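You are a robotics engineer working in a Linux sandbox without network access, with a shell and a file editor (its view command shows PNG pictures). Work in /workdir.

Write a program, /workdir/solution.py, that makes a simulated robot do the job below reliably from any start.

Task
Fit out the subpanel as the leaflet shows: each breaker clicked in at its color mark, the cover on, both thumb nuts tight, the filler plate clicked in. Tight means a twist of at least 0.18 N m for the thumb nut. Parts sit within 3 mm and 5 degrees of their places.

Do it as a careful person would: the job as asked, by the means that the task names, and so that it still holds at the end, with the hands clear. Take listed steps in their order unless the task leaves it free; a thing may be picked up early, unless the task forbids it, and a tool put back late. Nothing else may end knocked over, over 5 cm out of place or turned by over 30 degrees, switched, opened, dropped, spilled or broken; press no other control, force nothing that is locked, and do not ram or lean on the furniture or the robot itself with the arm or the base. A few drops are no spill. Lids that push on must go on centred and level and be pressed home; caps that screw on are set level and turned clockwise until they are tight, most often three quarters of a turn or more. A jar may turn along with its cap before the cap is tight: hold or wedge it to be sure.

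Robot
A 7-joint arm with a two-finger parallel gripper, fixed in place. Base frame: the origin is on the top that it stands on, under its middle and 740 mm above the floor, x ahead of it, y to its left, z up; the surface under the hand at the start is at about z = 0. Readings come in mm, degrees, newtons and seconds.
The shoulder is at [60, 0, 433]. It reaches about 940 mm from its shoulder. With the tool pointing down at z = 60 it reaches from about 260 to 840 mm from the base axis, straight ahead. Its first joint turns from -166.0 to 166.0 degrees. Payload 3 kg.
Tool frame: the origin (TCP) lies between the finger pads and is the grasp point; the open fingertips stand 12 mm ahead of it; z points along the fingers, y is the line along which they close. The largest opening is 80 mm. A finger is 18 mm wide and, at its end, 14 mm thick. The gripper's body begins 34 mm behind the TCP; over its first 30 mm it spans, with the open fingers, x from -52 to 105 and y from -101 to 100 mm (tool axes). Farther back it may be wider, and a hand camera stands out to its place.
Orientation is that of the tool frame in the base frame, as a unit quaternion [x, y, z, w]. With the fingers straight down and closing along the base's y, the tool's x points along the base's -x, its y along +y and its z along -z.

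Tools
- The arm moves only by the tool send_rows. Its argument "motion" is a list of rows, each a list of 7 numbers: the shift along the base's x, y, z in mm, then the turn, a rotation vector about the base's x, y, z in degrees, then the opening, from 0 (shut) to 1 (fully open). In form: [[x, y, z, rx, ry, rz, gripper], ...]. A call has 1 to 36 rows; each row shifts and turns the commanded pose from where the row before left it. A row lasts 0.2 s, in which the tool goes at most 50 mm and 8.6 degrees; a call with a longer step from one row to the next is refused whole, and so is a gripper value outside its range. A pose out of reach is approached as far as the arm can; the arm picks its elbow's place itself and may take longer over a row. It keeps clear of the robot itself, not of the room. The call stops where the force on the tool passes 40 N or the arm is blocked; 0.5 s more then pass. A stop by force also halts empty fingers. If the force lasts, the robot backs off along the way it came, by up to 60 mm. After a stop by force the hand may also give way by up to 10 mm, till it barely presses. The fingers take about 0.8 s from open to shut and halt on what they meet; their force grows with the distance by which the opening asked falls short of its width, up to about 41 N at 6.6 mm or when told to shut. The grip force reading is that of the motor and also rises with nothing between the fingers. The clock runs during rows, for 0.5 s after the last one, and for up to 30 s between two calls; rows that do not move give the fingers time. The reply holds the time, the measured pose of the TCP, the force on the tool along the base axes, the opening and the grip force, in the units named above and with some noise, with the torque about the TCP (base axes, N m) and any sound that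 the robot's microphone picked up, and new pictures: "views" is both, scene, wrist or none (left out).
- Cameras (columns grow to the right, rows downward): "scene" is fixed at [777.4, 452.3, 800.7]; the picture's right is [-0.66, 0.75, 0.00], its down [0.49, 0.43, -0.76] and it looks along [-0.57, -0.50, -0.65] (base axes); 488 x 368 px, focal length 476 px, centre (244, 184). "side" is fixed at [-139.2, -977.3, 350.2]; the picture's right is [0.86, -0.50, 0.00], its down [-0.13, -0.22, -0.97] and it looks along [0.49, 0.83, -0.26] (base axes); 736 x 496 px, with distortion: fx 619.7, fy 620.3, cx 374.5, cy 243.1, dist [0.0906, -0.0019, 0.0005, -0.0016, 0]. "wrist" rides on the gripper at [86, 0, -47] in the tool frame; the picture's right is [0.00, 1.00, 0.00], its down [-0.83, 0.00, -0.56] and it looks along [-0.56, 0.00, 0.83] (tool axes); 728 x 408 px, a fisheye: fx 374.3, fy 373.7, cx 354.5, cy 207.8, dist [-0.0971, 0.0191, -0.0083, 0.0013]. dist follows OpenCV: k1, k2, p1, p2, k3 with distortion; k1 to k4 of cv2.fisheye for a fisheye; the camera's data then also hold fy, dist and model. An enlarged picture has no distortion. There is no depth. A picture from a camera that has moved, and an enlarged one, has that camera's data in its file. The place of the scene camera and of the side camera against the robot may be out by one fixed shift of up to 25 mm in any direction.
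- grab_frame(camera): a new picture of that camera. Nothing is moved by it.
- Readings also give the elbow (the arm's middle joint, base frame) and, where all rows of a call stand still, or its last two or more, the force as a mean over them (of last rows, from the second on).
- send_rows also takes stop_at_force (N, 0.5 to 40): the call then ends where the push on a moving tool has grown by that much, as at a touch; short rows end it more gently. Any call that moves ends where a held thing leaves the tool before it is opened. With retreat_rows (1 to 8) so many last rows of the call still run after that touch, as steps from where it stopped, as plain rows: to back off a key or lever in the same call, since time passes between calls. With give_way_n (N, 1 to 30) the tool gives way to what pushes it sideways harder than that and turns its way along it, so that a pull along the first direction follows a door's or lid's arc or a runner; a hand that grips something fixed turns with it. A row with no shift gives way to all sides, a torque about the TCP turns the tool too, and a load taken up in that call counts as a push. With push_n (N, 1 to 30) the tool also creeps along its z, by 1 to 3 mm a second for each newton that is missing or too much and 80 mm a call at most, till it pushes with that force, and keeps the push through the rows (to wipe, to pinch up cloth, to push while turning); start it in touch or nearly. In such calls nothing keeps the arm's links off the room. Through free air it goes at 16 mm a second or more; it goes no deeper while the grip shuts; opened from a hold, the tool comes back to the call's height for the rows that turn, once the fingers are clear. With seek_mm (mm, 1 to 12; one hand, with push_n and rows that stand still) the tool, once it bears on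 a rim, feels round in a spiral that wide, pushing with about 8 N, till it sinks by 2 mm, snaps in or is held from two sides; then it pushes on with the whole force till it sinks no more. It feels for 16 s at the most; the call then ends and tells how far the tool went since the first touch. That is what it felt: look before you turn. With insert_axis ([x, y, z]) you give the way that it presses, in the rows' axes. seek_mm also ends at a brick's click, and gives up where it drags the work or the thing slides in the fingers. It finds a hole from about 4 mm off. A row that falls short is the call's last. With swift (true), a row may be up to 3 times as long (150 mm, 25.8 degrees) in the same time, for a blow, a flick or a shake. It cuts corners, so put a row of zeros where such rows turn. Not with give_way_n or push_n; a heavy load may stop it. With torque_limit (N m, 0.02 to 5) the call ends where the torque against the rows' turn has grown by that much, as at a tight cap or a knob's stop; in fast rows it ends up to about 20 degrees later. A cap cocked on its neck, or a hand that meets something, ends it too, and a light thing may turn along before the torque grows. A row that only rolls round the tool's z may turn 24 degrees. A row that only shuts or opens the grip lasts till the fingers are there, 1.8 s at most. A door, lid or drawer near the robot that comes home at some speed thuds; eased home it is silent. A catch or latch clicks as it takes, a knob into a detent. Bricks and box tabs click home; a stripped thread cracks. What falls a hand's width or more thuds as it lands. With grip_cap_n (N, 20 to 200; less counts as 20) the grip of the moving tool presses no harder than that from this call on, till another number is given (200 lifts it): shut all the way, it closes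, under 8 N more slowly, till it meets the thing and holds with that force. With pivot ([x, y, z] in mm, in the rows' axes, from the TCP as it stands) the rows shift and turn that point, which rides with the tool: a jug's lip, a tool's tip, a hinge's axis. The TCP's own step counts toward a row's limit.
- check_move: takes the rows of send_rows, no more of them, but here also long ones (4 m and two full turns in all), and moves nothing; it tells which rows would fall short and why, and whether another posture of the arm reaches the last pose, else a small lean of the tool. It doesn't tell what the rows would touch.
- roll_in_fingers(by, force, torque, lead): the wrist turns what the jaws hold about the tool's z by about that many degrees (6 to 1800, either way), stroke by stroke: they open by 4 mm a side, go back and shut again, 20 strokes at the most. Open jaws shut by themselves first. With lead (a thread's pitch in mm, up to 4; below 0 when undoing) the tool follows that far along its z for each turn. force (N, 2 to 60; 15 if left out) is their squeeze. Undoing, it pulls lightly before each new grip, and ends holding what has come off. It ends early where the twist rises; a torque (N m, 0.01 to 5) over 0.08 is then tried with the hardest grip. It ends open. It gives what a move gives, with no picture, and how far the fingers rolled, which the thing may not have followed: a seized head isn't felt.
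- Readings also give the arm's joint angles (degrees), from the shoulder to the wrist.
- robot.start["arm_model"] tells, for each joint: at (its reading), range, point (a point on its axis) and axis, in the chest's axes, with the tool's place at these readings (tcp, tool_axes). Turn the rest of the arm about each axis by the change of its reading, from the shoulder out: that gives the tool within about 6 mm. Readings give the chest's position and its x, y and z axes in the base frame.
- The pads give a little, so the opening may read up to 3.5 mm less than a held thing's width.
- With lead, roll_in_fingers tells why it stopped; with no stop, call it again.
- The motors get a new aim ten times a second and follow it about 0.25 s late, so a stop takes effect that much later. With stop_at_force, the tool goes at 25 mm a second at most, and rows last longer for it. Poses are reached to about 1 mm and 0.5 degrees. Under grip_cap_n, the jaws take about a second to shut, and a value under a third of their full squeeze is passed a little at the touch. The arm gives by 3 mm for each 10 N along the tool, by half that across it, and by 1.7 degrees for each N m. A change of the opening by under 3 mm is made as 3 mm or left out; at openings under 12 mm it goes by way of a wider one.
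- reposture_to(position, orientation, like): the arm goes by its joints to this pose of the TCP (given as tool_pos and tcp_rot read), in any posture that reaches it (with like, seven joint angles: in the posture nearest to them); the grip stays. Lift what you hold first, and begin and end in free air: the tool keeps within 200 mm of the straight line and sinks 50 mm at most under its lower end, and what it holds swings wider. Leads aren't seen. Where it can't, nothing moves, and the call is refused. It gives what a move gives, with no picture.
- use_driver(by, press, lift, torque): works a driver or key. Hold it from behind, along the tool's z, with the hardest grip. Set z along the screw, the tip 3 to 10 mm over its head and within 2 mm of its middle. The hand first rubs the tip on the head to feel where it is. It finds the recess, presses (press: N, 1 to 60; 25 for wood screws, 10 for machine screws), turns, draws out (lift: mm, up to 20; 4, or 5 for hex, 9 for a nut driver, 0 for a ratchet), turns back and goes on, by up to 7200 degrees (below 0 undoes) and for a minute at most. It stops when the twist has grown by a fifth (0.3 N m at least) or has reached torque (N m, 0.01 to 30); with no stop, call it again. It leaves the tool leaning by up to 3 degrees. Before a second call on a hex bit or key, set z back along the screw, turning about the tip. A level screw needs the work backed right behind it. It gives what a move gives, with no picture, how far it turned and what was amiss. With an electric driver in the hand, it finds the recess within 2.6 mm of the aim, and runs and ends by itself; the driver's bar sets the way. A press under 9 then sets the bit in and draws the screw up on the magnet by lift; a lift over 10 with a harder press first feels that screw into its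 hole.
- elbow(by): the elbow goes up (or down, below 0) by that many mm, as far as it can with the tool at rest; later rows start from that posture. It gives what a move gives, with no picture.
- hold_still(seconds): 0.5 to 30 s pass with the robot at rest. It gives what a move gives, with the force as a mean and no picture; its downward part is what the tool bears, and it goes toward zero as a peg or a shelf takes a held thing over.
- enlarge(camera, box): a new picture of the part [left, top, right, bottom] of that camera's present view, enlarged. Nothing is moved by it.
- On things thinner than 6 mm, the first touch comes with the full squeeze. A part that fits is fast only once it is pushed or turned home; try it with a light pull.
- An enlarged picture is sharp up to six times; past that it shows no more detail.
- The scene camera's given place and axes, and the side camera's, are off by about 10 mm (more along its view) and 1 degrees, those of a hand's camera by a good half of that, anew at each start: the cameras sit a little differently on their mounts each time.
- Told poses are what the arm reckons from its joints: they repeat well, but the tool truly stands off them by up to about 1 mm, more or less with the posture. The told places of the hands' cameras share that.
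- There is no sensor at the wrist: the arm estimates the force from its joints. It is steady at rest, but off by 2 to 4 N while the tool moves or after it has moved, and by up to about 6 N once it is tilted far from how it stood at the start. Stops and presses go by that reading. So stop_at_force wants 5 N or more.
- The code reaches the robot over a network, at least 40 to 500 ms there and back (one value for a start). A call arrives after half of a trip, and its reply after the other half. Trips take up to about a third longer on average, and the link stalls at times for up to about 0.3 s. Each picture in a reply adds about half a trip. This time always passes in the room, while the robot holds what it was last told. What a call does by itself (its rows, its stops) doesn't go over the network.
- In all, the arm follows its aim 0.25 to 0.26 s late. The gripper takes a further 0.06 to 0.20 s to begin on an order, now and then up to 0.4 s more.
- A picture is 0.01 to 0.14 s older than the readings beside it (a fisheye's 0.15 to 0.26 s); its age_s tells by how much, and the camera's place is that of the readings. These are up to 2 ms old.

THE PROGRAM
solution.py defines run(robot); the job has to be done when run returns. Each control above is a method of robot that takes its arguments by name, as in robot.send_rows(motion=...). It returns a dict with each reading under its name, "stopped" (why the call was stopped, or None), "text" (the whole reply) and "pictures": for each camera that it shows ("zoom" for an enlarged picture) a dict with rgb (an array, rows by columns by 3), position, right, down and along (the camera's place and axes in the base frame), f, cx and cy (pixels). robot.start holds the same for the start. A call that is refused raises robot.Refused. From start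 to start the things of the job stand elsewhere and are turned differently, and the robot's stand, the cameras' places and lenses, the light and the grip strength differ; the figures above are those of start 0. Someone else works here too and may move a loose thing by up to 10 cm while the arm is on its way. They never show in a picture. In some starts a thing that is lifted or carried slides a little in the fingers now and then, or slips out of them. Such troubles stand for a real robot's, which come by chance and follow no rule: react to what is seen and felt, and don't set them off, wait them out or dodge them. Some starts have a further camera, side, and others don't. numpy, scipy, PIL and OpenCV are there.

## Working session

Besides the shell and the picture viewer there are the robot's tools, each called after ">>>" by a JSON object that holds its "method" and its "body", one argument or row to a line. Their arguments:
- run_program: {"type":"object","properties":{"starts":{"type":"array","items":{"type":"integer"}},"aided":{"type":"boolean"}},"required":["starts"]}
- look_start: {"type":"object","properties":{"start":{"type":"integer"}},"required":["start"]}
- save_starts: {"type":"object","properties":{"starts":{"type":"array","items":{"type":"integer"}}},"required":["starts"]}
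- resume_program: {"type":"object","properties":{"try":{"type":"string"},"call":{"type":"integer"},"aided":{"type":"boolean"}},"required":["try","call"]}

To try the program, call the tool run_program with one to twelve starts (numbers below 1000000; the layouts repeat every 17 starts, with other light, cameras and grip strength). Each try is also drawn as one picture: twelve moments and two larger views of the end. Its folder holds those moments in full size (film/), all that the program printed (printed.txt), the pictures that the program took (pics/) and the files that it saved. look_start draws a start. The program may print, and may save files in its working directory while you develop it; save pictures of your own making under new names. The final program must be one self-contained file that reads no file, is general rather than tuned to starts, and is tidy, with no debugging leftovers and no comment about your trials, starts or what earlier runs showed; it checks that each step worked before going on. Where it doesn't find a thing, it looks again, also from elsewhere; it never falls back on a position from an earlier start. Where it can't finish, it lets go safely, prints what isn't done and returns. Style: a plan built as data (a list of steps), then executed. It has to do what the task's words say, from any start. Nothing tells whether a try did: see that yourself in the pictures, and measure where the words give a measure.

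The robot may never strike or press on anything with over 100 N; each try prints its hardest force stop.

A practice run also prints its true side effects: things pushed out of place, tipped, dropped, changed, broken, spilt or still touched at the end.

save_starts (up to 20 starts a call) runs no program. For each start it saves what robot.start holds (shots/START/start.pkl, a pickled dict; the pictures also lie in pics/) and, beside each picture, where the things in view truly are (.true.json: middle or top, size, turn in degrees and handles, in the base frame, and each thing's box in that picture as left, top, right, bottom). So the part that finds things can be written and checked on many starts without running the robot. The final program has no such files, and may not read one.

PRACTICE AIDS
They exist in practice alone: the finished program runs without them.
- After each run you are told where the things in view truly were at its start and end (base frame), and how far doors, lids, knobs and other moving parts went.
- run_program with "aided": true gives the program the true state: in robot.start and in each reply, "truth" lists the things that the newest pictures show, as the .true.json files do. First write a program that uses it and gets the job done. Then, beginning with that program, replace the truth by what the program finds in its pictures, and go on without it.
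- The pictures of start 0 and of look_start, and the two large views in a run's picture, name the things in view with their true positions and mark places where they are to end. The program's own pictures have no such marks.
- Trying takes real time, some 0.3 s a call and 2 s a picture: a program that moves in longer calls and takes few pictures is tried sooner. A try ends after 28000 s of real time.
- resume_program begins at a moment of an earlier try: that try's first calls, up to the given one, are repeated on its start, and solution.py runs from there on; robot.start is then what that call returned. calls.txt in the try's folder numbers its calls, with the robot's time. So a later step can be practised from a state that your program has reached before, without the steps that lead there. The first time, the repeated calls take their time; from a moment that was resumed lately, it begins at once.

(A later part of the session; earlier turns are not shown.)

View /workdir/runs/025_start3025/film.png

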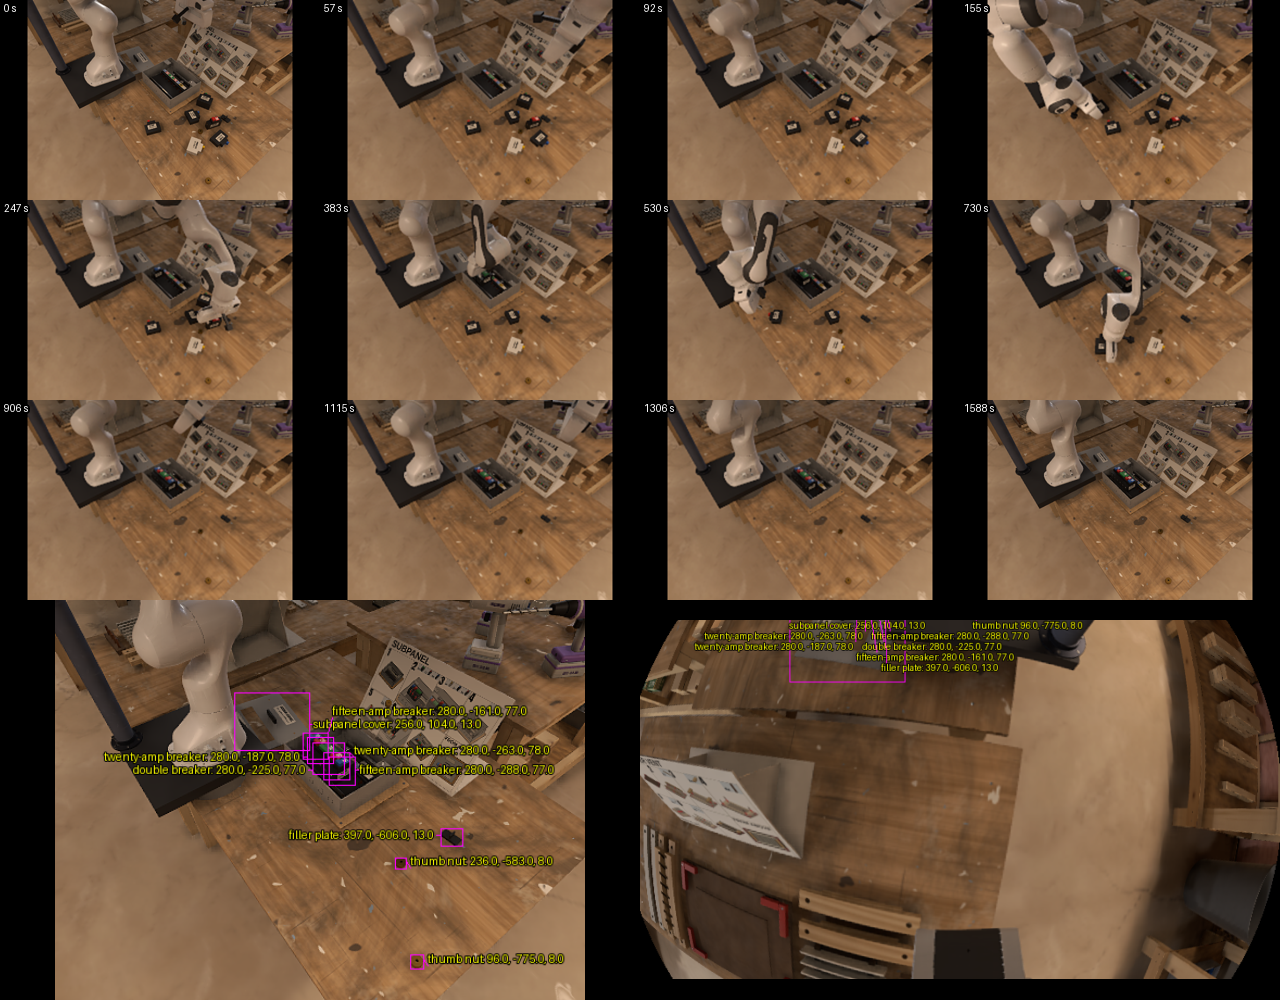

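```bash
cd /workdir && wc -l src/* && cat src/f_plan.py
```

```text
  103 src/a_geom.py
  312 src/b_arm.py
  148 src/c_shapes.py
   61 src/c_view.py
  169 src/d_find.py
  131 src/e_hand.py
  319 src/f_plan.py
  224 src/g_look.py
  326 src/h_job.py
 1793 total


# --------------------------------------------------------------------------
# What stands on the bench, and how a thing can be carried across it
# --------------------------------------------------------------------------

UNSEEN_TOP = 470.0
LOOSE_TOP = 88.0
CARRY_HEIGHTS = ((88, 88), (88, 105), (105, 105), (88, 117), (117, 117), (88, 129), (129, 129), (152, 152))
MOST_EFFORT = 900


@dataclass(eq=False)
class Thing:
    kind: str
    pose: np.ndarray
    fitted: bool = False

    @property
    def shape(self):
        return SHAPES[self.kind]

    @property
    def middle(self):
        return apply(self.pose, self.shape.middle)

    @property
    def corners(self):
        return apply(self.pose, corners(self.shape.bounds))


class Bench:
    def __init__(self):
        self.things = []
        self.firm = np.zeros((0, 2), np.float32)

    def add(self, thing):
        """Notes a thing, and that there is bench under it."""
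        self.things.append(thing)
        feet = thing.corners[thing.corners[:, 2] < thing.corners[:, 2].min() + 10, :2]
        self.firm = np.concatenate([self.firm, feet]).astype(np.float32)

    def all(self, kind):
        return [thing for thing in self.things if thing.kind == kind]

    def screens(self, without=None):
        return [(np.eye(4), [*STAND_BOXES, TRUNK_BOX]),
                *[(thing.pose, thing.shape.boxes) for thing in self.things if thing is not without]]

    def solids(self, without=None):
        return STAND + Solids(*[(thing.pose, thing.shape.bulk) for thing in self.things if thing is not without])

    def room(self, without=None):
        """All that the arm has to keep clear of, the unseen space round the work included."""
        known = np.concatenate([self.firm, corners(box(-200, 200, -200, 200, 0, 0))[:, :2]])
        outwards = [turn("z", angle) for angle in range(0, 360, 30)]
        wall = [box(0, 900, -1200, 1200, 0, UNSEEN_TOP)]
        fence = [(T @ shift((known @ T[:2, 0]).max() + 250 if self.all("leaflet") else 240), wall) for T in outwards]
        return self.solids(without) + Solids(*fence)

    def inside(self, point):
        """How far a point lies within the stretch of bench that things have stood on."""
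        return cv2.pointPolygonTest(cv2.convexHull(self.firm), (float(point[0]), float(point[1])), True)


@dataclass(eq=False)
class Grip:
    hold: np.ndarray  # the tool in the thing's frame
    width: float  # nothing for a fingertip that presses on the thing
    fitting: bool = False
    cost: float = 0.0

    @property
    def opening(self):
        return min(max(self.width + 14, 24), FULL_GAP) if self.width else 0.0


@dataclass(eq=False)
class Leg:
    """One move of a thing: the grip, the posture at the perch, the tool's way and the thing's goal."""
    grip: Grip
    posture: np.ndarray
    way: list
    goal: np.ndarray
    cost: float
    final: bool = False


def perch_over(G):
    """Where the hand waits and looks before it goes to G."""
    back = G @ shift(z=-70)
    return shift(z=max(0, 135 - back[2, 3])) @ back


def approach(G):
    return [perch_over(G), G @ shift(z=-28), G]


def tilt_of(T):
    return math.degrees(math.acos(np.clip(-T[2, 2], -1, 1)))


@cache
def grips(shape, up):
    """The ways to close the fingers on a thing that lies with its direction up uppermost, the best first."""
    down, own, found = -np.array(up, float), Solids((np.eye(4), shape.boxes)), []
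    depth = (corners(shape.bounds) @ down).max()
    tips = corners(box(-9, 9, 0, 0, 0, FINGERTIP))
    for rank, pinch in enumerate(shape.pinches):
        axis = np.eye(3)[pinch.axis]
        if abs(axis @ down) > 0.5:
            continue
        for tilt, y in product((0, 22, -22, 27, -27, 13, -13, 35, -35, 43, -43), (axis, -axis)):
            z = twist(np.r_[0, 0, 0, tilt * axis])[:3, :3] @ down
            hold = pose(pinch.point, np.array([np.cross(y, z), y, z]).T)
            hold[2, 3] += max(0, pinch.ledge + 2.6 - apply(hold, tips)[:, 2].min())
            hold[:3, 3] -= down * max(0, (apply(hold, tips) @ down).max() + 1.8 - depth)
            holds = np.array([shift(z=extra) @ hold for extra in (0, 1, 2)])
            clear = (PALM + fingers(pinch.width + 2)).gap(holds, own) > 0.5
            for yaw in range(0, 180, 30) if shape.round else [0]:
                if clear.any():
                    found.append(Grip(turn("z", yaw) @ holds[clear.argmax()], pinch.width,
                                      rank == 0 and z[2] < -0.999, abs(tilt) / 4 + 2 * rank))
    return sorted(found, key=lambda grip: grip.cost)


def presses(shape, T, heading):
    """The ways to set the shut fingertips on a thing so that it slides along heading and does not tip."""
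    spots, middle = apply(T, shape.spots), apply(T, shape.middle)
    usable = (unit(shape.normals) @ T[2, :3] > 0.9) & ~np.isin(shape.paints, COLOURS)
    usable[usable] = ~rays_blocked(apply(inv(T), middle + 1e5 * UP), shape.spots[usable], shape.boxes)
    foot = cv2.convexHull(spots[spots[:, 2] < spots[:, 2].min() + 1, :2].astype(np.float32))
    steady = [p for p in spots[usable] if all(cv2.pointPolygonTest(foot, tuple(q[:2]), True) > spare
                                              for q, spare in ((p, 4), (p + 0.6 * p[2] * heading, -2.5)))]
    if not steady:
        return
    outward = math.degrees(math.atan2(middle[1] - SHOULDER[1], middle[0] - SHOULDER[0]))
    points = [min(steady, key=lambda p: np.linalg.norm((p - aim)[:2])) for aim in (middle, middle + 14 * heading)]
    for point, tilt, yaw, flip in product(points, (0, 25, 38), (0, 180, 30, -30, 60, -60, 90, -90, 135, -135), (0, 180)):
        G = pose(point) @ turn("z", outward + yaw) @ turn("y", -tilt) @ turn("z", flip) @ TOOL_DOWN
        yield Grip(inv(T) @ G @ shift(9 * np.sign(round(G[2, 0], 3)), 0, -FINGERTIP), 0.0)


def yaw_and_slope(T):
    """The heading of the tool's closing line, and the tool's turn once that heading is taken out."""
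    yaw = math.degrees(math.atan2(-T[0, 1], T[1, 1]))
    return yaw, turn("z", -yaw) @ pose(turn=T[:3, :3])


def sweeps(A, B):
    """Ways from A to B, round the arm's foot or straight, each with a cost."""
    (yaw_a, slope_a), (yaw_b, slope_b) = yaw_and_slope(A), yaw_and_slope(B)
    a, b = (complex(*(T[:2, 3] - SHOULDER[:2])) for T in (A, B))
    swing = np.angle(b / a)
    roll = (yaw_b - yaw_a - math.degrees(swing) + 180) % 360 - 180
    shares = np.linspace(0, 1, 9)
    slopes = [between(slope_a, slope_b, share) for share in shares]
    heights = np.interp(shares, (0, 0.5) if B[2, 3] > A[2, 3] else (0.5, 1), (A[2, 3], B[2, 3]))
    tracks = [(abs(a) + radial * (abs(b) - abs(a))) * np.exp(1j * (np.angle(a) + shares * swing))
              for radial in (shares, 1 - (1 - shares) ** 3, shares ** 3)]
    for detour, track in enumerate([*tracks, a + shares * (b - a)]):
        for spin in (roll, roll - math.copysign(360, roll))[:1 + (abs(roll) > 50)]:
            yaws = yaw_a + shares * (math.degrees(swing) + spin)
            yield abs(spin) / 25 + 1.5 * detour, [flat(SHOULDER[0] + p.real, SHOULDER[1] + p.imag, yaw, z) @ slope
                                                  for p, yaw, z, slope in zip(track, yaws, heights, slopes)]


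def cheapest(legs, count):
    """The best of the first few legs that there are."""
    return min(islice(filter(None, legs), count), key=lambda leg: leg.cost, default=None)


class Planner:
    """Finds the next leg that brings a thing to its place, by way of the bench if it has to be taken anew."""

    def __init__(self, bench, thing, places, aside=(0, 0, 0), banned=()):
        self.bench, self.thing, self.shape, self.places = bench, thing, thing.shape, places
        self.room = bench.room(without=thing)
        self.aside, self.banned = aside, banned
        self.known, self.effort = {}, 0

    def stances(self, G, opening, spare):
        """The postures at the perch from which the hand may come to G, if there is room for it there."""
        key = G.round(2).tobytes(), opening, spare
            poses, jaws = fill_in(approach(G), 14), fingers(opening)
            fits = (len(self.clear_postures(G, spare)) and hand_clearance(poses, PALM, self.room).min() > 6 + spare
                    and jaws.lowest(poses).min() > 1 and jaws.gap(poses, self.room).min() > 2.5 + spare)
            self.known[key] = self.clear_postures(poses[0], spare) if fits else ()

    def clear_postures(self, T, spare):
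        found = postures(T, 8.0)
        found = found[joint_slack(found) > 2 + spare]
        for other in self.banned:
            found = found[np.abs(found - other).max(1) > 25]
        return found[arm_clearance(found, PALM, self.room) > 20 + spare] if len(found) else found

    def course(self, starts, G, way, load, spare):
        """The cost and first posture of the best way for the arm to come to G and go on from there."""
        coming, going = fill_in(approach(G), 30, 9), fill_in([G, *way], 30, 9)
        paths = follow(starts, np.concatenate([coming, going[1:]]))
        paths = paths[joint_slack(paths[:, -1]) > 2 + spare]
        costs = awkwardness(paths[:, ::2]).max(1, initial=0)
        self.effort += 1
        for k in np.argsort(costs)[:8]:
            if (arm_clearance(paths[k, len(coming) - 1:], PALM + load, self.room).min() > 18 + spare
                    and arm_clearance(paths[k, :len(coming)], PALM, self.room).min() > 18 + spare):
                return costs[k], paths[k, 0]
        return None

    def ways(self, G, T, load, spare):
        """Ways through the air from over G to over T that keep the hand and its load clear."""
        lows = [load.lowest(X[None])[0] for X in (G, T)]
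        carried, outward = load + PALM, unit(G[:2, 3] - SHOULDER[:2])
        for sidestep in range(0, 100, 12):
            low = pose(np.r_[sidestep * outward, 16]) @ G
            if carried.gap(fill_in([low, shift(z=130) @ low]), STAND).min() > 12:
                break
        rise = [shift(z=16) @ G, low] if sidestep else []
        tried = set()
        for first, last in CARRY_HEIGHTS:
            if last < lows[1] + 16:
                continue
            for cost, sweep in sweeps(shift(z=first - lows[0] - 16) @ low, shift(z=last - lows[1]) @ T):
                poses = fill_in(sweep, 25, 10)
                if (cost not in tried and load.lowest(poses).min() > LOOSE_TOP - 25
                        and carried.gap(poses, self.room).min() > 10 + spare):
                    tried.add(cost)
                    yield cost + (first + last) / 60, rise + sweep

    def carry(self, start, goal, grip, final, spare):
        G, T = start @ grip.hold, goal @ grip.hold
        starts = self.stances(G, grip.opening, spare) if tilt_of(T) < 80 and self.effort < MOST_EFFORT else ()
        if not len(starts) or not (final or len(self.stances(T, grip.opening, 4.0))):
            return None
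        load = Solids((inv(grip.hold), self.shape.boxes))
        for cost, way in islice(self.ways(G, pose(self.aside) @ T if final else T, load, spare), 4):
            found = self.course(starts, G, [*way, T], load, spare)
            if found:
                return Leg(grip, found[1], way, goal, found[0] + cost + grip.cost + max(0, tilt_of(T) - 69), final)
        return None

    def carries(self, start, goal, final=False, spare=0.0):
        up = start[2, :3] * (np.abs(start[2, :3]) == np.abs(start[2, :3]).max())
        return (self.carry(start, goal, grip, final, spare)
                for grip in grips(self.shape, tuple(np.sign(up))) if grip.fitting or not final)

    def finishes(self, start, spare=0.0):
        return (leg for place in self.places for leg in self.carries(start, place, True, spare))

    def merit(self, points, liked=400.0):
        """How handy each spot on the bench is: near the liked reach, with no tall thing close by."""
        reach = np.linalg.norm(points - SHOULDER[:2], axis=1)
        space = self.room.point_gap(np.c_[points, np.full(len(points), 70.0)])
        return np.minimum(space, 130) - np.maximum(0, liked - 80 - reach) - np.maximum(0, reach - liked) * 0.6

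    def stops(self, rest):
        """For one bare spot of the bench after another, the poses in which the thing could rest there."""
        ticks = np.arange(-900, 901, 25.0)
        points = np.array([point for point in product(ticks, ticks) if self.bench.inside(point) > 10])
        radius = np.linalg.norm(np.ptp(self.shape.bounds, axis=0)[:2]) / 2
        points = points[self.room.point_gap(np.c_[points, np.full(len(points), 5.0)]) > radius + 8]
        target = self.places[0][:2, 3]
        liked = min(np.linalg.norm(target - SHOULDER[:2]) + 70, 470)
        merits = self.merit(points, liked) - np.linalg.norm(points - target, axis=1) / 8
        chosen = []
        for point in points[np.argsort(-merits)]:
            if len(chosen) < 8 and all(np.linalg.norm(point - other) > 65 for other in chosen):
                chosen.append(point)
                yield [flat(*point, yaw) @ rest for yaw in ([0] if self.shape.round else range(0, 360, 30))]

    def stand_ups(self, start, spare=0.0):
        """Legs that leave the thing upright where it can be taken for fitting."""
        for poses in self.stages:
            legs = [cheapest(self.carries(start, stage, spare=spare), 1) for stage in poses]
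            yield from (leg for leg in sorted(filter(None, legs), key=lambda leg: leg.cost) if self.serves(leg.goal))

    def serves(self, stage):
        key = stage.tobytes()
            self.known[key] = any(self.finishes(stage, 2.0))

    def turnings(self, start):
        """Legs that leave the thing on the same side, where it can be stood up."""
        rest = max(self.shape.rests, key=lambda T: T[2, :3] @ start[2, :3])
        for halfway in chain.from_iterable(self.stops(rest)):
            leg = cheapest(self.carries(start, halfway), 1)
            if leg and any(self.stand_ups(halfway, 2.0)):
                yield leg

    def slides(self, start):
        """Legs that slide the thing under a fingertip to a handier spot."""
        steps = np.array([turn("z", angle)[:3, 0] * length for angle in range(0, 360, 20) for length in (30, 55, 80)])
        here = self.thing.middle
        gains = self.merit((here + steps)[:, :2]) - self.merit(here[None, :2])
        body = Solids((np.eye(4), self.shape.boxes))
        gap = min(6.0, body.gap(start[None], self.room)[0] - 1)
        for step in steps[np.argsort(-gains)][:(gains > 8).sum()]:
            goal = pose(step) @ start
            if (self.bench.inside(here + step) < min(10, self.bench.inside(here))
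                    or body.gap(fill_in([start, goal], 8), self.room).min() < gap):
                continue
            for grip in presses(self.shape, start, unit(step)):
                G, T = start @ grip.hold, goal @ grip.hold
                starts = self.stances(G, 0.0, 0.0)
                found = len(starts) and len(self.stances(T, 0.0, 0.0)) and self.course(starts, G, [T], Solids(), 0.0)
                if found and (PALM + fingers(0)).gap(fill_in([G, T]), self.room).min() > 4:
                    yield Leg(grip, found[1], [T], goal, found[0])

    @cached_property
    def stages(self):
        return list(self.stops(self.shape.rests[0]))

    def leg(self, stage):
        """A leg that fits the thing (stage 0), or that brings it one, two or three legs short of that."""
        legs = (self.finishes, self.stand_ups, self.turnings, self.slides)[stage]
        return cheapest(legs(self.thing.pose), 1 if stage else 4)
```

```bash
cd /workdir && cat src/h_job.py
```

```text
# --------------------------------------------------------------------------
# The job
# --------------------------------------------------------------------------

@dataclass(eq=False)
class Step:
    """One part to fit. Steps of one stage may change places; places are in the panel's frame."""
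    stage: int
    words: str
    kind: str
    places: list
    fasten: Callable


# Small level shifts with which a part is offered again, in the panel's frame.
WIGGLES = ((0, 0), (0, 0), (1.1, 0), (-1.1, 0), (0, 1.1), (0, -1.1))
NUT_START, NUT_TRAVEL = STUD_TOP - 3, 6.0
# The twist at which a nut counts as tight, well over what the job asks; and the last joint's stroke in turning it.
TIGHT = 0.28
STROKE = (-160.0, 70.0)


class Fitter:
    def __init__(self, robot):
        self.hand, self.bench = Hand(robot), Bench()
        self.lookout = Lookout(self.hand, self.bench)
        self.held = None  # the thing in the fingers
        self.hold = None  # the tool in its frame
        self.trail = []  # the way it has come
        self.last_seen = self.hand.pose[:3, 3]  # where to look first for a thing that has gone
        self.doubts = []

    # Taking a thing and putting it down

    def reach_for(self, thing, leg):
        """Brings the hand down to the leg's grip."""
        hand, G = self.hand, thing.pose @ leg.grip.hold
        near = G @ shift(z=-28)
        hand.go(perch_over(G))
        hand.creep(near)
        hand.settle()
        hand.creep(G if leg.grip.width else shift(z=4) @ G)

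    def slide(self, thing, leg):
        hand = self.hand
        self.reach_for(thing, leg)
        if hand.move(shift(z=-8) @ hand.aim, step=2, stop_at_force=6):
            raise Trouble("the fingertips found nothing to press on")
        hand.go(shift(z=-1.6) @ hand.aim, rest=1)
        step = leg.goal[:3, 3] - thing.pose[:3, 3]
        thing.pose = leg.goal
        hand.go(pose(step) @ hand.aim, step=5, stop_at_force=18)

    def take(self, thing, leg):
        hand = self.hand
        self.reach_for(thing, leg)
        hand.jaws(0)
        if not -4.5 < hand.gap - leg.grip.width < 2 or hand.gap < 1.5:
            hand.jaws(leg.grip.opening)
            raise Trouble("the fingers did not close on it")
        self.held, self.hold, self.trail = thing, leg.grip.hold, [hand.aim]

    def carry(self, way):
        hand = self.hand
        hand.go(shift(z=12) @ hand.aim, step=20, stop_at_force=16)
        self.trail += way
        hand.go(*way, step=30, rest=2)
        self.check_hold()

    def check_gap(self):
        if self.hand.gap < 1.5:
            self.bench.things.remove(self.held)
            self.held, self.last_seen = None, (self.last_seen + self.hand.pose[:3, 3]) / 2 * [1, 1, 0]
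            raise Trouble("it slipped out of the fingers")

    def check_hold(self):
        self.check_gap()
        hold, support = self.lookout.hold_of(self.held, self.hold)
        slid, turned = apart(inv(hold), inv(self.hold))
        if support > 0.2 and (slid > 1.5 or turned > 1.5):
            self.hold = hold

    def lower(self, T, force=7.0, past=4.0):
        """Brings the tool straight down to T until it touches; gives the height over T at which it did."""
        hand = self.hand
        if hand.aim[2, 3] - T[2, 3] < 7 or hand.move(shift(z=6) @ T, step=20, stop_at_force=force):
            hand.move(shift(z=-past) @ T, step=2, stop_at_force=force)
        self.check_gap()
        return hand.pose[2, 3] - T[2, 3]

    def let_go(self, at):
        self.held.pose, self.held = at, None
        self.hand.jaws(min(max(self.hand.gap + 14, 24), FULL_GAP))

    def set_down(self, goal):
        T = goal @ self.hold
        self.hand.go(pose([*T[:2, 3], self.hand.aim[2, 3]], T[:3, :3]))
        if self.lower(T) > 7:
            raise Trouble("something is in the way on the bench")
        self.let_go(goal)

    def back_off(self):
        hand = self.hand
        hand.settle()
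        if hand.aim[2, 3] < UNSEEN_TOP:
            first = shift(z=12) @ hand.aim if hand.gap < 1.5 else hand.aim @ shift(z=-28)
            hand.move(first, perch_over(hand.aim), step=25)

    def put_back(self):
        """Takes the held thing back the way it came."""
        hand, way = self.hand, self.trail[1:]
        self.check_gap()
        if way:
            way = way[min(range(len(way)), key=lambda k: apart(way[k], hand.pose)[0])::-1]
            hand.move(shift(z=max(0, way[0][2, 3] - hand.aim[2, 3])) @ hand.aim, step=15)
            hand.move(*way, step=25)
        self.lower(self.trail[0], past=10)
        self.let_go(self.held.pose)

    def recover(self):
        """Frees the hand after a trouble."""
        if self.held:
            with suppress(Trouble):
                self.put_back()
        self.held = None
        self.back_off()

    # Fitting

    def over(self, place, height, wiggle=(0, 0)):
        """Brings the held thing exactly over its place, and gives the tool's pose there."""
        T = place @ shift(*wiggle) @ self.hold
        self.hand.move(shift(z=height) @ T, step=20, stop_at_force=8)
        self.hand.settle()
        self.hand.move(shift(z=height) @ T, stop_at_force=8)
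        return T

    def feel_in(self, T, force, slack):
        """Presses the held thing down towards T, feeling round wherever it bears; tells whether it got there."""
        hand = self.hand
        height = hand.pose[2, 3] - T[2, 3]
        for _ in range(3):
            hand.move(rest=3, push_n=force, seek_mm=4)
            before, height = height, hand.pose[2, 3] - T[2, 3]
            self.check_gap()
            if height < slack or before - height < 2:
                break
        return height < slack

    def press_home(self, T):
        """Lets go of a thing that sits in its place, and presses on its shoulders till it clicks, or takes it again."""
        hand, released = self.hand, self.hand.aim
        hand.jaws(max(hand.gap + 5.5, 13))
        if not hand.clicked:
            hand.move(shift(z=max(0, released[2, 3] - T[2, 3])) @ T)
        for force, step in ((22, 2), (30, 3), (38, 5)):
            if not hand.clicked:
                hand.move(shift(z=-18) @ T, step=step, stop_at_force=force)
                hand.settle()
        if hand.clicked:
            return True
        hand.move(released, rest=1)
        hand.jaws(0)
        return False

    def click_in(self, place, clear):
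        hand = self.hand
        for wiggle in WIGGLES:
            T = self.over(place, clear, wiggle)
            hand.sounds = ""
            if clear > 20:
                hand.move(shift(z=15) @ T, step=20, stop_at_force=8)
            if self.feel_in(T, 14, 5) and self.press_home(T):
                return
            hand.go(shift(z=clear) @ T, step=10, rest=2)
            self.check_hold()
        raise Trouble("it does not click in")

    def fit_breaker(self, place, aside):
        if np.any(aside):
            self.hand.creep(pose(unit(aside) * 8 + 20 * UP) @ place @ self.hold)
        self.click_in(pose(unit(aside)) @ place, 16 if np.any(aside) else 80)

    def fit_filler(self, place, aside):
        self.click_in(place, 14)

    def put_over_studs(self, place, clear, slack):
        hand = self.hand
        for wiggle in WIGGLES:
            T = self.over(place, clear, wiggle)
            if self.lower(T) < slack or self.feel_in(T, 9, slack):
                return
            hand.go(shift(z=clear) @ hand.aim, step=10, rest=2)
            self.check_hold()
        raise Trouble("it does not go over the stud")

    def fit_cover(self, place, aside):
        self.put_over_studs(place, 16, 2.5)

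    def fit_nut(self, place, aside):
        """Runs the nut down in brisk strokes; it is tight once it has withstood that twist and three slow ones."""
        hand, withstood = self.hand, 0
        self.put_over_studs(place, 7, 1.6)
        lowest = hand.aim[2, 3] - NUT_TRAVEL
        for _ in range(30):
            first = hand.joints[6]
            stroke, spin = ((max(STROKE[1] - first, 1), 20), (45, 3), (14, 3), (14, 3))[withstood]
            withstood = 0 if hand.roll(stroke, spin, torque_limit=TIGHT) else withstood + 1
            if withstood == 4:
                hand.roll(6, 2)  # takes up what the arm gave back at the stop
                return
            hand.jaws(36)
            hand.move(shift(z=max((first - hand.joints[6]) / 360, lowest - hand.aim[2, 3])) @ hand.aim)
            hand.roll(STROKE[0] - hand.joints[6], 20)
            hand.jaws(0)
            self.check_gap()
        if hand.move(shift(z=7) @ hand.aim, step=2, stop_at_force=6):
            raise Trouble("its thread does not take")
        self.doubts.append("tightening a thumb nut, which is on its thread but never withstood the twist")

    # A step from start to end

    def aside_of(self, step, place):
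        """How far from its place a breaker comes down, to keep off those that are in."""
        offsets = [apply(inv(place), thing.middle)[0] for thing in self.bench.things if thing.fitted]
        return -14 * sum(np.sign(x) for x in offsets if abs(x) < 45) * place[:3, 0] * ("breaker" in step.kind)

    def choose(self, step, banned):
        places = [self.lookout.panel.pose @ place for place in step.places]
        aside = self.aside_of(step, places[0])
        planners = [Planner(self.bench, thing, places, aside, banned)
                    for thing in self.bench.all(step.kind) if not thing.fitted]
        for stage in range(4):
            options = [(planner.thing, planner.leg(stage)) for planner in planners]
            if any(leg for _, leg in options):
                return *min((option for option in options if option[1]), key=lambda option: option[1].cost), aside
        return None

    def run_leg(self, step, thing, leg, aside):
        if not leg.grip.width:
            self.slide(thing, leg)
        else:
            self.take(thing, leg)
            self.carry(leg.way)
            if leg.final:
                step.fasten(self, leg.goal, aside)
                thing.fitted = True
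                if self.held:
                    self.let_go(leg.goal)
            else:
                self.set_down(leg.goal)
        self.back_off()

    def do(self, step):
        """Tells whether the step got done."""
        hand, banned = self.hand, []
        lost = all(thing.fitted for thing in self.bench.all(step.kind))
        for _ in range(18):
            try:
                if lost:
                    self.lookout.seek(step.kind, self.last_seen)
                lost, choice = False, self.choose(step, banned)
                if choice is None:
                    return False
                thing, leg, aside = choice
                hand.jaws(leg.grip.opening)
                planned, self.last_seen = thing.pose, thing.middle
                if not hand.swing(leg.posture, self.bench.room()):
                    banned.append(leg.posture)
                elif not self.lookout.confirm(thing):
                    self.bench.things.remove(thing)
                    lost = True
                elif (np.array(apart(planned, thing.pose)) > (5, 5)).any():
                    continue
                elif not hand.can_pass([*approach(thing.pose @ leg.grip.hold), *leg.way, leg.goal @ leg.grip.hold]):
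                    banned.append(leg.posture)
                else:
                    self.run_leg(step, thing, leg, aside)
                    if thing.fitted:
                        return True
            except Trouble as trouble:
                print(f"{step.words}: {trouble}")
                self.recover()
                lost = bool(self.lookout.missing([step.kind]))
        return False


def build_plan():
    plan, slot = [], 0
    for colour, poles in MARKS:
        plan.append(Step(0, f"the {colour} breaker at slot {slot + 1}", f"{colour} breaker",
                         [shift(slot_x(slot, poles), SLOT_Y, SEAT)], Fitter.fit_breaker))
        slot += poles
    plan.append(Step(1, "the cover", "cover", [shift(z=RIM)], Fitter.fit_cover))
    plan += [Step(2, f"the {side} thumb nut", "thumb nut", [shift(*stud, NUT_START)], Fitter.fit_nut)
             for side, stud in zip(("left", "right"), STUDS)]
    plan.append(Step(3, "the filler plate", "filler plate",
                     [flat(slot_x(slot), SLOT_Y, yaw, FILLER_SEAT) for yaw in (0, 180)], Fitter.fit_filler))
    return plan


def execute(fitter, plan):
    """Takes the steps off the plan as they get done; one that fails is tried again after the rest of its stage."""
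    failures = Counter()
    while plan:
        stage = [step for step in plan if step.stage == plan[0].stage]
        step = min(stage, key=failures.__getitem__)
        if failures[step] >= 3:
            return
        if fitter.do(step):
            plan.remove(step)
        else:
            failures[step] += 1


def run(robot):
    fitter, plan = Fitter(robot), build_plan()
    try:
        fitter.lookout.survey()
        execute(fitter, plan)
    except Trouble as trouble:
        print(f"Giving up: {trouble}")
    undone = [step.words for step in plan] + fitter.doubts
    print("Not done: " + "; ".join(undone) if undone else "The subpanel is fitted out.")
```

```bash
cd /workdir && cat src/g_look.py src/e_hand.py
```

```text
# --------------------------------------------------------------------------
# Looking the bench over
# --------------------------------------------------------------------------

PARTS = {"blue breaker": 2, "red breaker": 2, "green breaker": 1, "yellow breaker": 1, "thumb nut": 2, "filler plate": 1}
# The small parts are easily taken for a stain: they have to show more of their colours or of their edges.
PROOF = {"filler plate": (0.72, 0.25), "thumb nut": (0.3, 0.28)}
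# Places for the camera: reach from the shoulder, height and outward pitch.
OVERLOOKS = ((360, 560, 0), (500, 600, 0), (560, 560, 15))


def bearing_of(point):
    return math.degrees(math.atan2(point[1] - SHOULDER[1], point[0] - SHOULDER[0]))


def blobs(chart):
    """Points where something small stands out from the bench, the clearest first."""
    layer = dict(zip(PAINTS, np.maximum(chart.evidence, 0)))
    bare = (chart.seen & (np.abs(chart.tones[..., 1:]).max(-1) < 0.14)).astype(np.float32)
    solid = np.max([layer[paint] for paint in ("black", "white", *COLOURS)], axis=0)
    found = []
    for strength, size in ((solid, 13), (np.maximum(layer["brass"], layer["yellow"]), 6)):
        score = chart.blurred(strength, size) - chart.blurred(strength, 4 * size)
        score *= np.minimum(1, 2.2 * chart.blurred(bare, 3.5 * size) / (chart.blurred(np.float32(chart.seen), 3.5 * size) + 0.01))
        width = int(4 * size / chart.cell) | 1
        peaks = (score == cv2.dilate(score, np.ones((width, width)))) & (score > 0.13) & chart.seen
        found += zip(score[peaks], chart.grid[peaks])
    return [point for _, point in sorted(found, key=lambda entry: -entry[0])]


def shows_colour(thing, chart):
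    """Whether a breaker's handle and mark show in its own colour."""
    shape = thing.shape
    coloured = np.isin(shape.paints, COLOURS)
    if not coloured.any():
        return True
    eye = apply(inv(thing.pose), chart.view.eye)
    spots = shape.spots[coloured & ((shape.normals * (eye - shape.spots)).sum(1) > 0)]
    spots = spots[~rays_blocked(eye, spots, shape.boxes)]
    rows, columns = np.clip(chart.cells(apply(thing.pose, spots))[0] + 0.5, 0, len(chart.grid) - 1).astype(int).T
    votes = {paint: (chart.evidence[PAINTS.index(paint), rows, columns] > 0.3).sum() for paint in COLOURS}
    own = votes.pop(shape.paints[coloured][0])
    return own > max(0.15 * len(spots), *votes.values())


def identify(view, point):
    """The part that stands near the point, if any."""
    chart, found = Chart(view, point, 110, 1.5), []
    for kind in PARTS:
        shape = SHAPES[kind]
        poses = [flat(*point[:2], yaw) @ rest for rest in shape.rests for yaw in ([0] if shape.round else range(0, 360, 15))]
        evidence, share, support, T = locate(shape, chart, poses, 18 if shape.round else 40)
        thing = Thing(kind, T)
        least_share, least_support = PROOF.get(kind, (0.3, 0.2))
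        if share > least_share and support > least_support and share * support > 0.1 and shows_colour(thing, chart):
            found.append((evidence * support, thing))
    return max(found, key=lambda entry: entry[0], default=(0, None))[1]


def align(mount, panel, sightings):
    """The camera's mount and the panel's pose that agree best with sightings (view, model points, pixels)."""
    def solution(x):
        return twist(x[:6]), flat(*panel[:2, 3], yaw_of(panel)) @ flat(*x[6:])

    def misfit(x):
        camera, T = solution(x)
        misses = [(view.pixels(apply(inv(view.told @ camera) @ T, points)) - pixels).ravel() * 6 / math.sqrt(len(points))
                  for view, points, pixels in sightings]
        return np.concatenate([*misses, x / [6, 6, 6, 0.6, 0.6, 0.6, 30, 30, 5]])

    return solution(least_squares(misfit, np.r_[mount[:3, 3], rotvec(mount[:3, :3]), np.zeros(3)], loss="soft_l1").x)


class Lookout:
    """Keeps the notes of the bench true to what the wrist camera sees."""

    def __init__(self, hand, bench):
        self.hand, self.bench = hand, bench

    @property
    def panel(self):
        return self.bench.all("panel")[0]

    def look(self, points=None, without=None):
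        return self.hand.look(self.bench.screens(without), points)

    def stand_at(self, ways):
        """Brings the tool to the start of the way that the arm can follow best, and gives that way."""
        room, options = self.bench.room(), []
        for way in ways:
            poses = fill_in(way)
            if hand_clearance(poses, PALM + fingers(0), room).min() > 20:
                options += [(awkwardness(path).max() + np.abs(path[0] - self.hand.joints).max() / 25, path, way)
                            for path in follow(postures(way[0], 8.0), poses) if joint_slack(path).min() > 2]
        options = (option for option in sorted(options, key=lambda option: option[0])
                   if arm_clearance(option[1], PALM, room).min() > 22)
        return next((way for _, path, way in islice(options, 3) if self.hand.swing(path[0], room)), None)

    def overlooks(self, near, stride):
        """Pictures from above, stride degrees apart round the arm; those of the place near the point first."""
        self.hand.jaws(0)
        first = np.clip(bearing_of(near), -85, 85)
        bearings = [bearing for bearing in first + stride * np.arange(-10, 11) if abs(bearing) < 105]
        cameras = [flat(*SHOULDER[:2], bearing) @ shift(reach, 0, height) @ turn("y", -pitch) @ TOOL_DOWN @ turn("z", 90)
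                   for (reach, height, pitch), bearing in product(OVERLOOKS, bearings)]
        for camera in sorted(cameras, key=lambda T: np.linalg.norm((apply(T, [0, -30, 580]) - near)[:2])):
            if self.stand_at([[camera @ inv(CAMERA_ON_TOOL)]]):
                yield self.look()

    def find_large(self, kind, near, poses=None):
        """Finds the panel, the leaflet or the cover: near one of the poses, or else anywhere."""
        shape = SHAPES[kind]
        for view in self.overlooks(near, 38):
            chart = Chart(view, view.eye, 720, 4.0)
            anywhere = [flat(*view.eye[:2], yaw) for yaw in range(0, 360, 12)]
            _, share, support, T = locate(shape, chart, poses or anywhere, 170 if poses else 400, lift=5)
            if share > 0.4 and support > 0.25 and share * support > 0.15:
                thing = Thing(kind, T)
                self.bench.add(thing)
                return thing, view
        raise Trouble(f"the {kind} is nowhere to be seen")

    def missing(self, kinds):
        return [kind for kind in kinds if len(self.bench.all(kind)) < PARTS.get(kind, 1)]

    def find_parts(self, kinds, near):
        """Looks until none of the parts of these kinds is missing."""
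        blanks = []
        for count, view in enumerate(self.overlooks(near, 20)):
            for point in blobs(Chart(view, view.eye, 620, 3.5, floor=12)):
                if (np.linalg.norm((point - SHOULDER)[:2]) < 930 and np.linalg.norm(point - near) < 340 + 25 * count
                        and np.linalg.norm((point - view.eye)[:2]) < 520 and self.bench.solids().point_gap(point) > 14
                        and sum(np.linalg.norm(point - blank) < 30 for blank in blanks) < 2):
                    thing = identify(self.look(point + corners(box(-70, 70, -70, 70, 0, 0))), point)
                    if not (thing and self.note(thing)):
                        blanks.append(point)
                if not self.missing(kinds):
                    return

    def note(self, found):
        """Notes a part as newly found or, with all of its kind known, as moved; tells whether it is news."""
        if self.bench.solids().point_gap(found.middle) < 5:
            return False
        if not self.missing([found.kind]):
            others = [thing for thing in self.bench.all(found.kind)
                      if not thing.fitted and np.linalg.norm(thing.middle - found.middle) < 150]
            if not others:
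                return False
            self.bench.things.remove(min(others, key=lambda thing: np.linalg.norm(thing.middle - found.middle)))
        self.bench.add(found)
        return True

    def seek(self, kind, near):
        if kind in PARTS:
            self.find_parts([kind], near)
        else:
            with suppress(Trouble):
                self.find_large(kind, near)

    def calibrate(self, views):
        """Learns how the camera sits on the hand, from these and further pictures of the panel."""
        hand, panel = self.hand, self.panel
        points = edge_points(panel.shape, 12)[0]

        def sighting(view, doubt):
            view.camera = view.told @ hand.mount
            view.screens = [screen for screen in view.screens if screen[1] is not panel.shape.boxes]
            T = panel.pose
            if doubt > 6:
                T = locate(panel.shape, Chart(view, panel.middle, 400, 3.0), [T], doubt, lift=6)[3]
            T, _ = refine(panel.shape, view, T, [4, 4, 4, 1, 1, 1], (4, 2.5, 1.5, 1) if doubt > 2 else (1.5, 1))
            shown = points[view.shows(view.project(apply(T, points))) & ~view.hides(apply(T, points))]
            return view, shown, view.project(apply(T, shown))

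        sightings = [sighting(view, 25) for view in views]
        outward = unit(panel.pose[:2, 3] - SHOULDER[:2])
        spot = panel.pose[:2, 3] + outward * max(0, 345 - np.linalg.norm(panel.pose[:2, 3] - SHOULDER[:2]))
        across = np.array([-outward[1], outward[0]])
        for height, doubt, rolls in ((400, 20, (-90, 90)), (205, 4, (135, 45, -45, -135))):
            way = self.stand_at([flat(*spot + across * side * roll / 135, bearing_of(spot) + start + roll, height) @ TOOL_DOWN
                                 for roll in np.linspace(rolls[0], rolls[-1], 7)]
                                for side, start in product((80, -80), (0, 45, -45, 90, -90, 180)))
            if way is None:
                raise Trouble("the camera cannot be brought over the panel")
            stride = 6 // (len(rolls) - 1)
            for k in range(0, 7, stride):
                hand.go(*way[max(0, k - stride + 1):k + 1], rest=2)
                views.append(self.look())
                sightings.append(sighting(views[-1], doubt))
                hand.mount, panel.pose = align(hand.mount, panel.pose, sightings)
        hand.mount, panel.pose = align(hand.mount, panel.pose, [sighting(view, 1) for view in views])

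    def survey(self):
        hand = self.hand
        hand.go(shift(z=max(0, UNSEEN_TOP + 60 - hand.aim[2, 3])) @ hand.aim)
        panel, view = self.find_large("panel", hand.aim[:3, 3] + [400, 0, 0])
        behind = [panel.pose @ flat(0, 265, yaw) @ SHAPES["leaflet"].rests[0] for yaw in (-4, 4)]
        leaflet, leaflet_view = self.find_large("leaflet", behind[0][:3, 3], behind)
        self.calibrate([view, leaflet_view])
        leaflet.pose = locate(leaflet.shape, Chart(leaflet_view, leaflet.middle, 600, 4.0), [leaflet.pose], 30, lift=2)[3]
        self.find_large("cover", apply(panel.pose, [-250, 0, 0]))
        self.find_parts(PARTS, apply(panel.pose, [350, -40, 0]))

    def confirm(self, thing):
        """Measures a thing anew from close by; tells whether it is still about where it was."""
        shape = thing.shape
        size = np.ptp(shape.bounds, axis=0).max()
        view = self.look(apply(thing.pose, corners(shape.bounds + [[-14], [14]])), without=thing)
        chart = Chart(view, thing.middle, size + 70, size / 110 + 0.5)
        _, share, support, T = locate(shape, chart, [thing.pose], 10)
        if support < 0.22 or share < 0.2:
            return False
        thing.pose = T
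        return True

    def hold_of(self, thing, hold):
        """How the fingers hold a thing that may have slid between them."""
        tool = self.hand.pose
        T = tool @ inv(hold)
        view = self.hand.look([], apply(T, corners(thing.shape.bounds + [[-8], [8]])))
        T, support = refine(thing.shape, view, T, [2, 0.4, 2, 0.7, 4, 0.7], (3, 1.6, 0.9, 0.6), tool[:3, :3])
        return inv(T) @ tool, support


# --------------------------------------------------------------------------
# The hand: moving, gripping, looking
# --------------------------------------------------------------------------

class Trouble(Exception):
    """Something did not go as planned."""


class Hand:
    def __init__(self, robot):
        self.robot = robot
        self.reply = robot.start
        self.aim = self.pose
        self.opening = min(1.0, self.gap / FULL_GAP)
        self.mount = np.eye(4)
        self.lens = None
        self.sounds = ""

    @property
    def pose(self):
        return pose(self.reply["tool_pos"], Rotation.from_quat(self.reply["tcp_rot"]).as_matrix())

    @property
    def joints(self):
        return np.array(self.reply["joint angles"], float)

    @property
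    def gap(self):
        return self.reply["finger_gap"]

    @property
    def force(self):
        return np.array(self.reply.get("mean force", self.reply["force"]), float)

    @property
    def clicked(self):
        """Whether a catch was heard to take, and not to let go again."""
        return self.sounds.rfind("snap") > self.sounds.rfind("pop")

    def call(self, control, **arguments):
        try:
            reply = getattr(self.robot, control)(**arguments)
        except self.robot.Refused as refusal:
            raise Trouble(f"{control} was refused: {refusal}") from None
        if "tool_pos" in reply:
            self.reply = reply
        self.sounds += " ".join(line for line in reply["text"].splitlines() if line.startswith("heard"))
        return reply

    def rows(self, poses):
        return [np.r_[B[:3, 3] - A[:3, 3], rotvec(B[:3, :3] @ A[:3, :3].T), self.opening].round(5).tolist()
                for A, B in zip(poses, poses[1:])]

    def can_pass(self, waypoints):
        return not self.call("check_move", motion=self.rows([self.aim, *waypoints])).get("would fall short")

    def move(self, *waypoints, step=40.0, spin=8.0, rest=0, **options):
        """Takes the tool through the waypoints, step mm and spin degrees a row; tells whether it got there."""
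        rows = self.rows(fill_in([self.aim, *waypoints], step, spin)) if waypoints else []
        rows += [[0.0] * 6 + [self.opening]] * rest
        for first in range(0, len(rows), 36):
            reply = self.call("send_rows", motion=rows[first:first + 36], **options)
            if reply["stopped"] or "out of reach" in reply["text"]:
                self.aim = self.pose
                return False
        if "push_n" in options:
            self.aim = self.pose
        elif waypoints:
            self.aim = waypoints[-1]
        return True

    def go(self, *waypoints, **options):
        if not self.move(*waypoints, **options):
            raise Trouble(f"the arm did not get there: {self.reply['stopped'] or 'out of reach'}")

    def creep(self, *waypoints):
        """Moves slowly, and gives up at a touch."""
        self.go(*waypoints, step=20, stop_at_force=8)

    def roll(self, degrees, spin, **options):
        """Rolls the tool about the fingers; tells whether it met no twist that stopped it."""
        self.move(*[self.aim @ turn("z", degrees * share) for share in (0.5, 1)], spin=spin, **options)
        return not self.reply["stopped"]

    def settle(self):
        """Lets the arm come to rest, and reckons further moves from where it truly is."""
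        self.move(rest=2)
        self.aim = self.pose

    def jaws(self, width):
        if abs(width - self.opening * FULL_GAP) > 0.1:
            self.opening = width / FULL_GAP
            self.move(rest=1)

    def reposture(self, joints, splits=2):
        T = tool_at(joints)
        try:
            self.call("reposture_to", position=T[:3, 3].tolist(), like=joints.tolist(),
                      orientation=Rotation.from_matrix(T[:3, :3]).as_quat().tolist())
        except Trouble:
            if not splits:
                raise
            self.reposture((self.joints + joints) / 2, splits - 1)
            self.reposture(joints, splits - 1)
        self.aim = self.pose if self.reply["stopped"] else T
        if self.reply["stopped"]:
            raise Trouble(f"the arm was stopped: {self.reply['stopped']}")

    def swing(self, joints, room):
        """Takes the empty hand to a posture, round the things in the room; tells whether there was a way."""
        if np.abs(joints - self.joints).max() < 0.5:
            return True
        route = find_route(self.joints, joints, PALM + fingers(self.opening * FULL_GAP), room)
        for posture in route:
            self.reposture(posture)
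        return bool(route) and self.move(rest=1)

    def look(self, screens, points=None):
        """The whole picture, or the part of it round the points enlarged."""
        screens = [*screens, (self.pose, finger_boxes(self.gap) + PALM_BOXES)]
        if points is None:
            self.lens = View(self.call("grab_frame", camera="wrist")["pictures"]["wrist"], self.mount, screens)
            return self.lens
        pixels = self.lens.pixels(apply(inv(self.pose @ CAMERA_ON_TOOL @ self.mount), points))
        low, high = pixels.min(0), pixels.max(0)
        half = np.minimum(max((high - low).max() / 2, 45), self.lens.size / 2)
        middle = np.clip((low + high) / 2, half, self.lens.size - half)
        frame = np.r_[middle - half, middle + half].round().astype(int).tolist()
        return View(self.call("enlarge", camera="wrist", box=frame)["pictures"]["zoom"], self.mount, screens)
```

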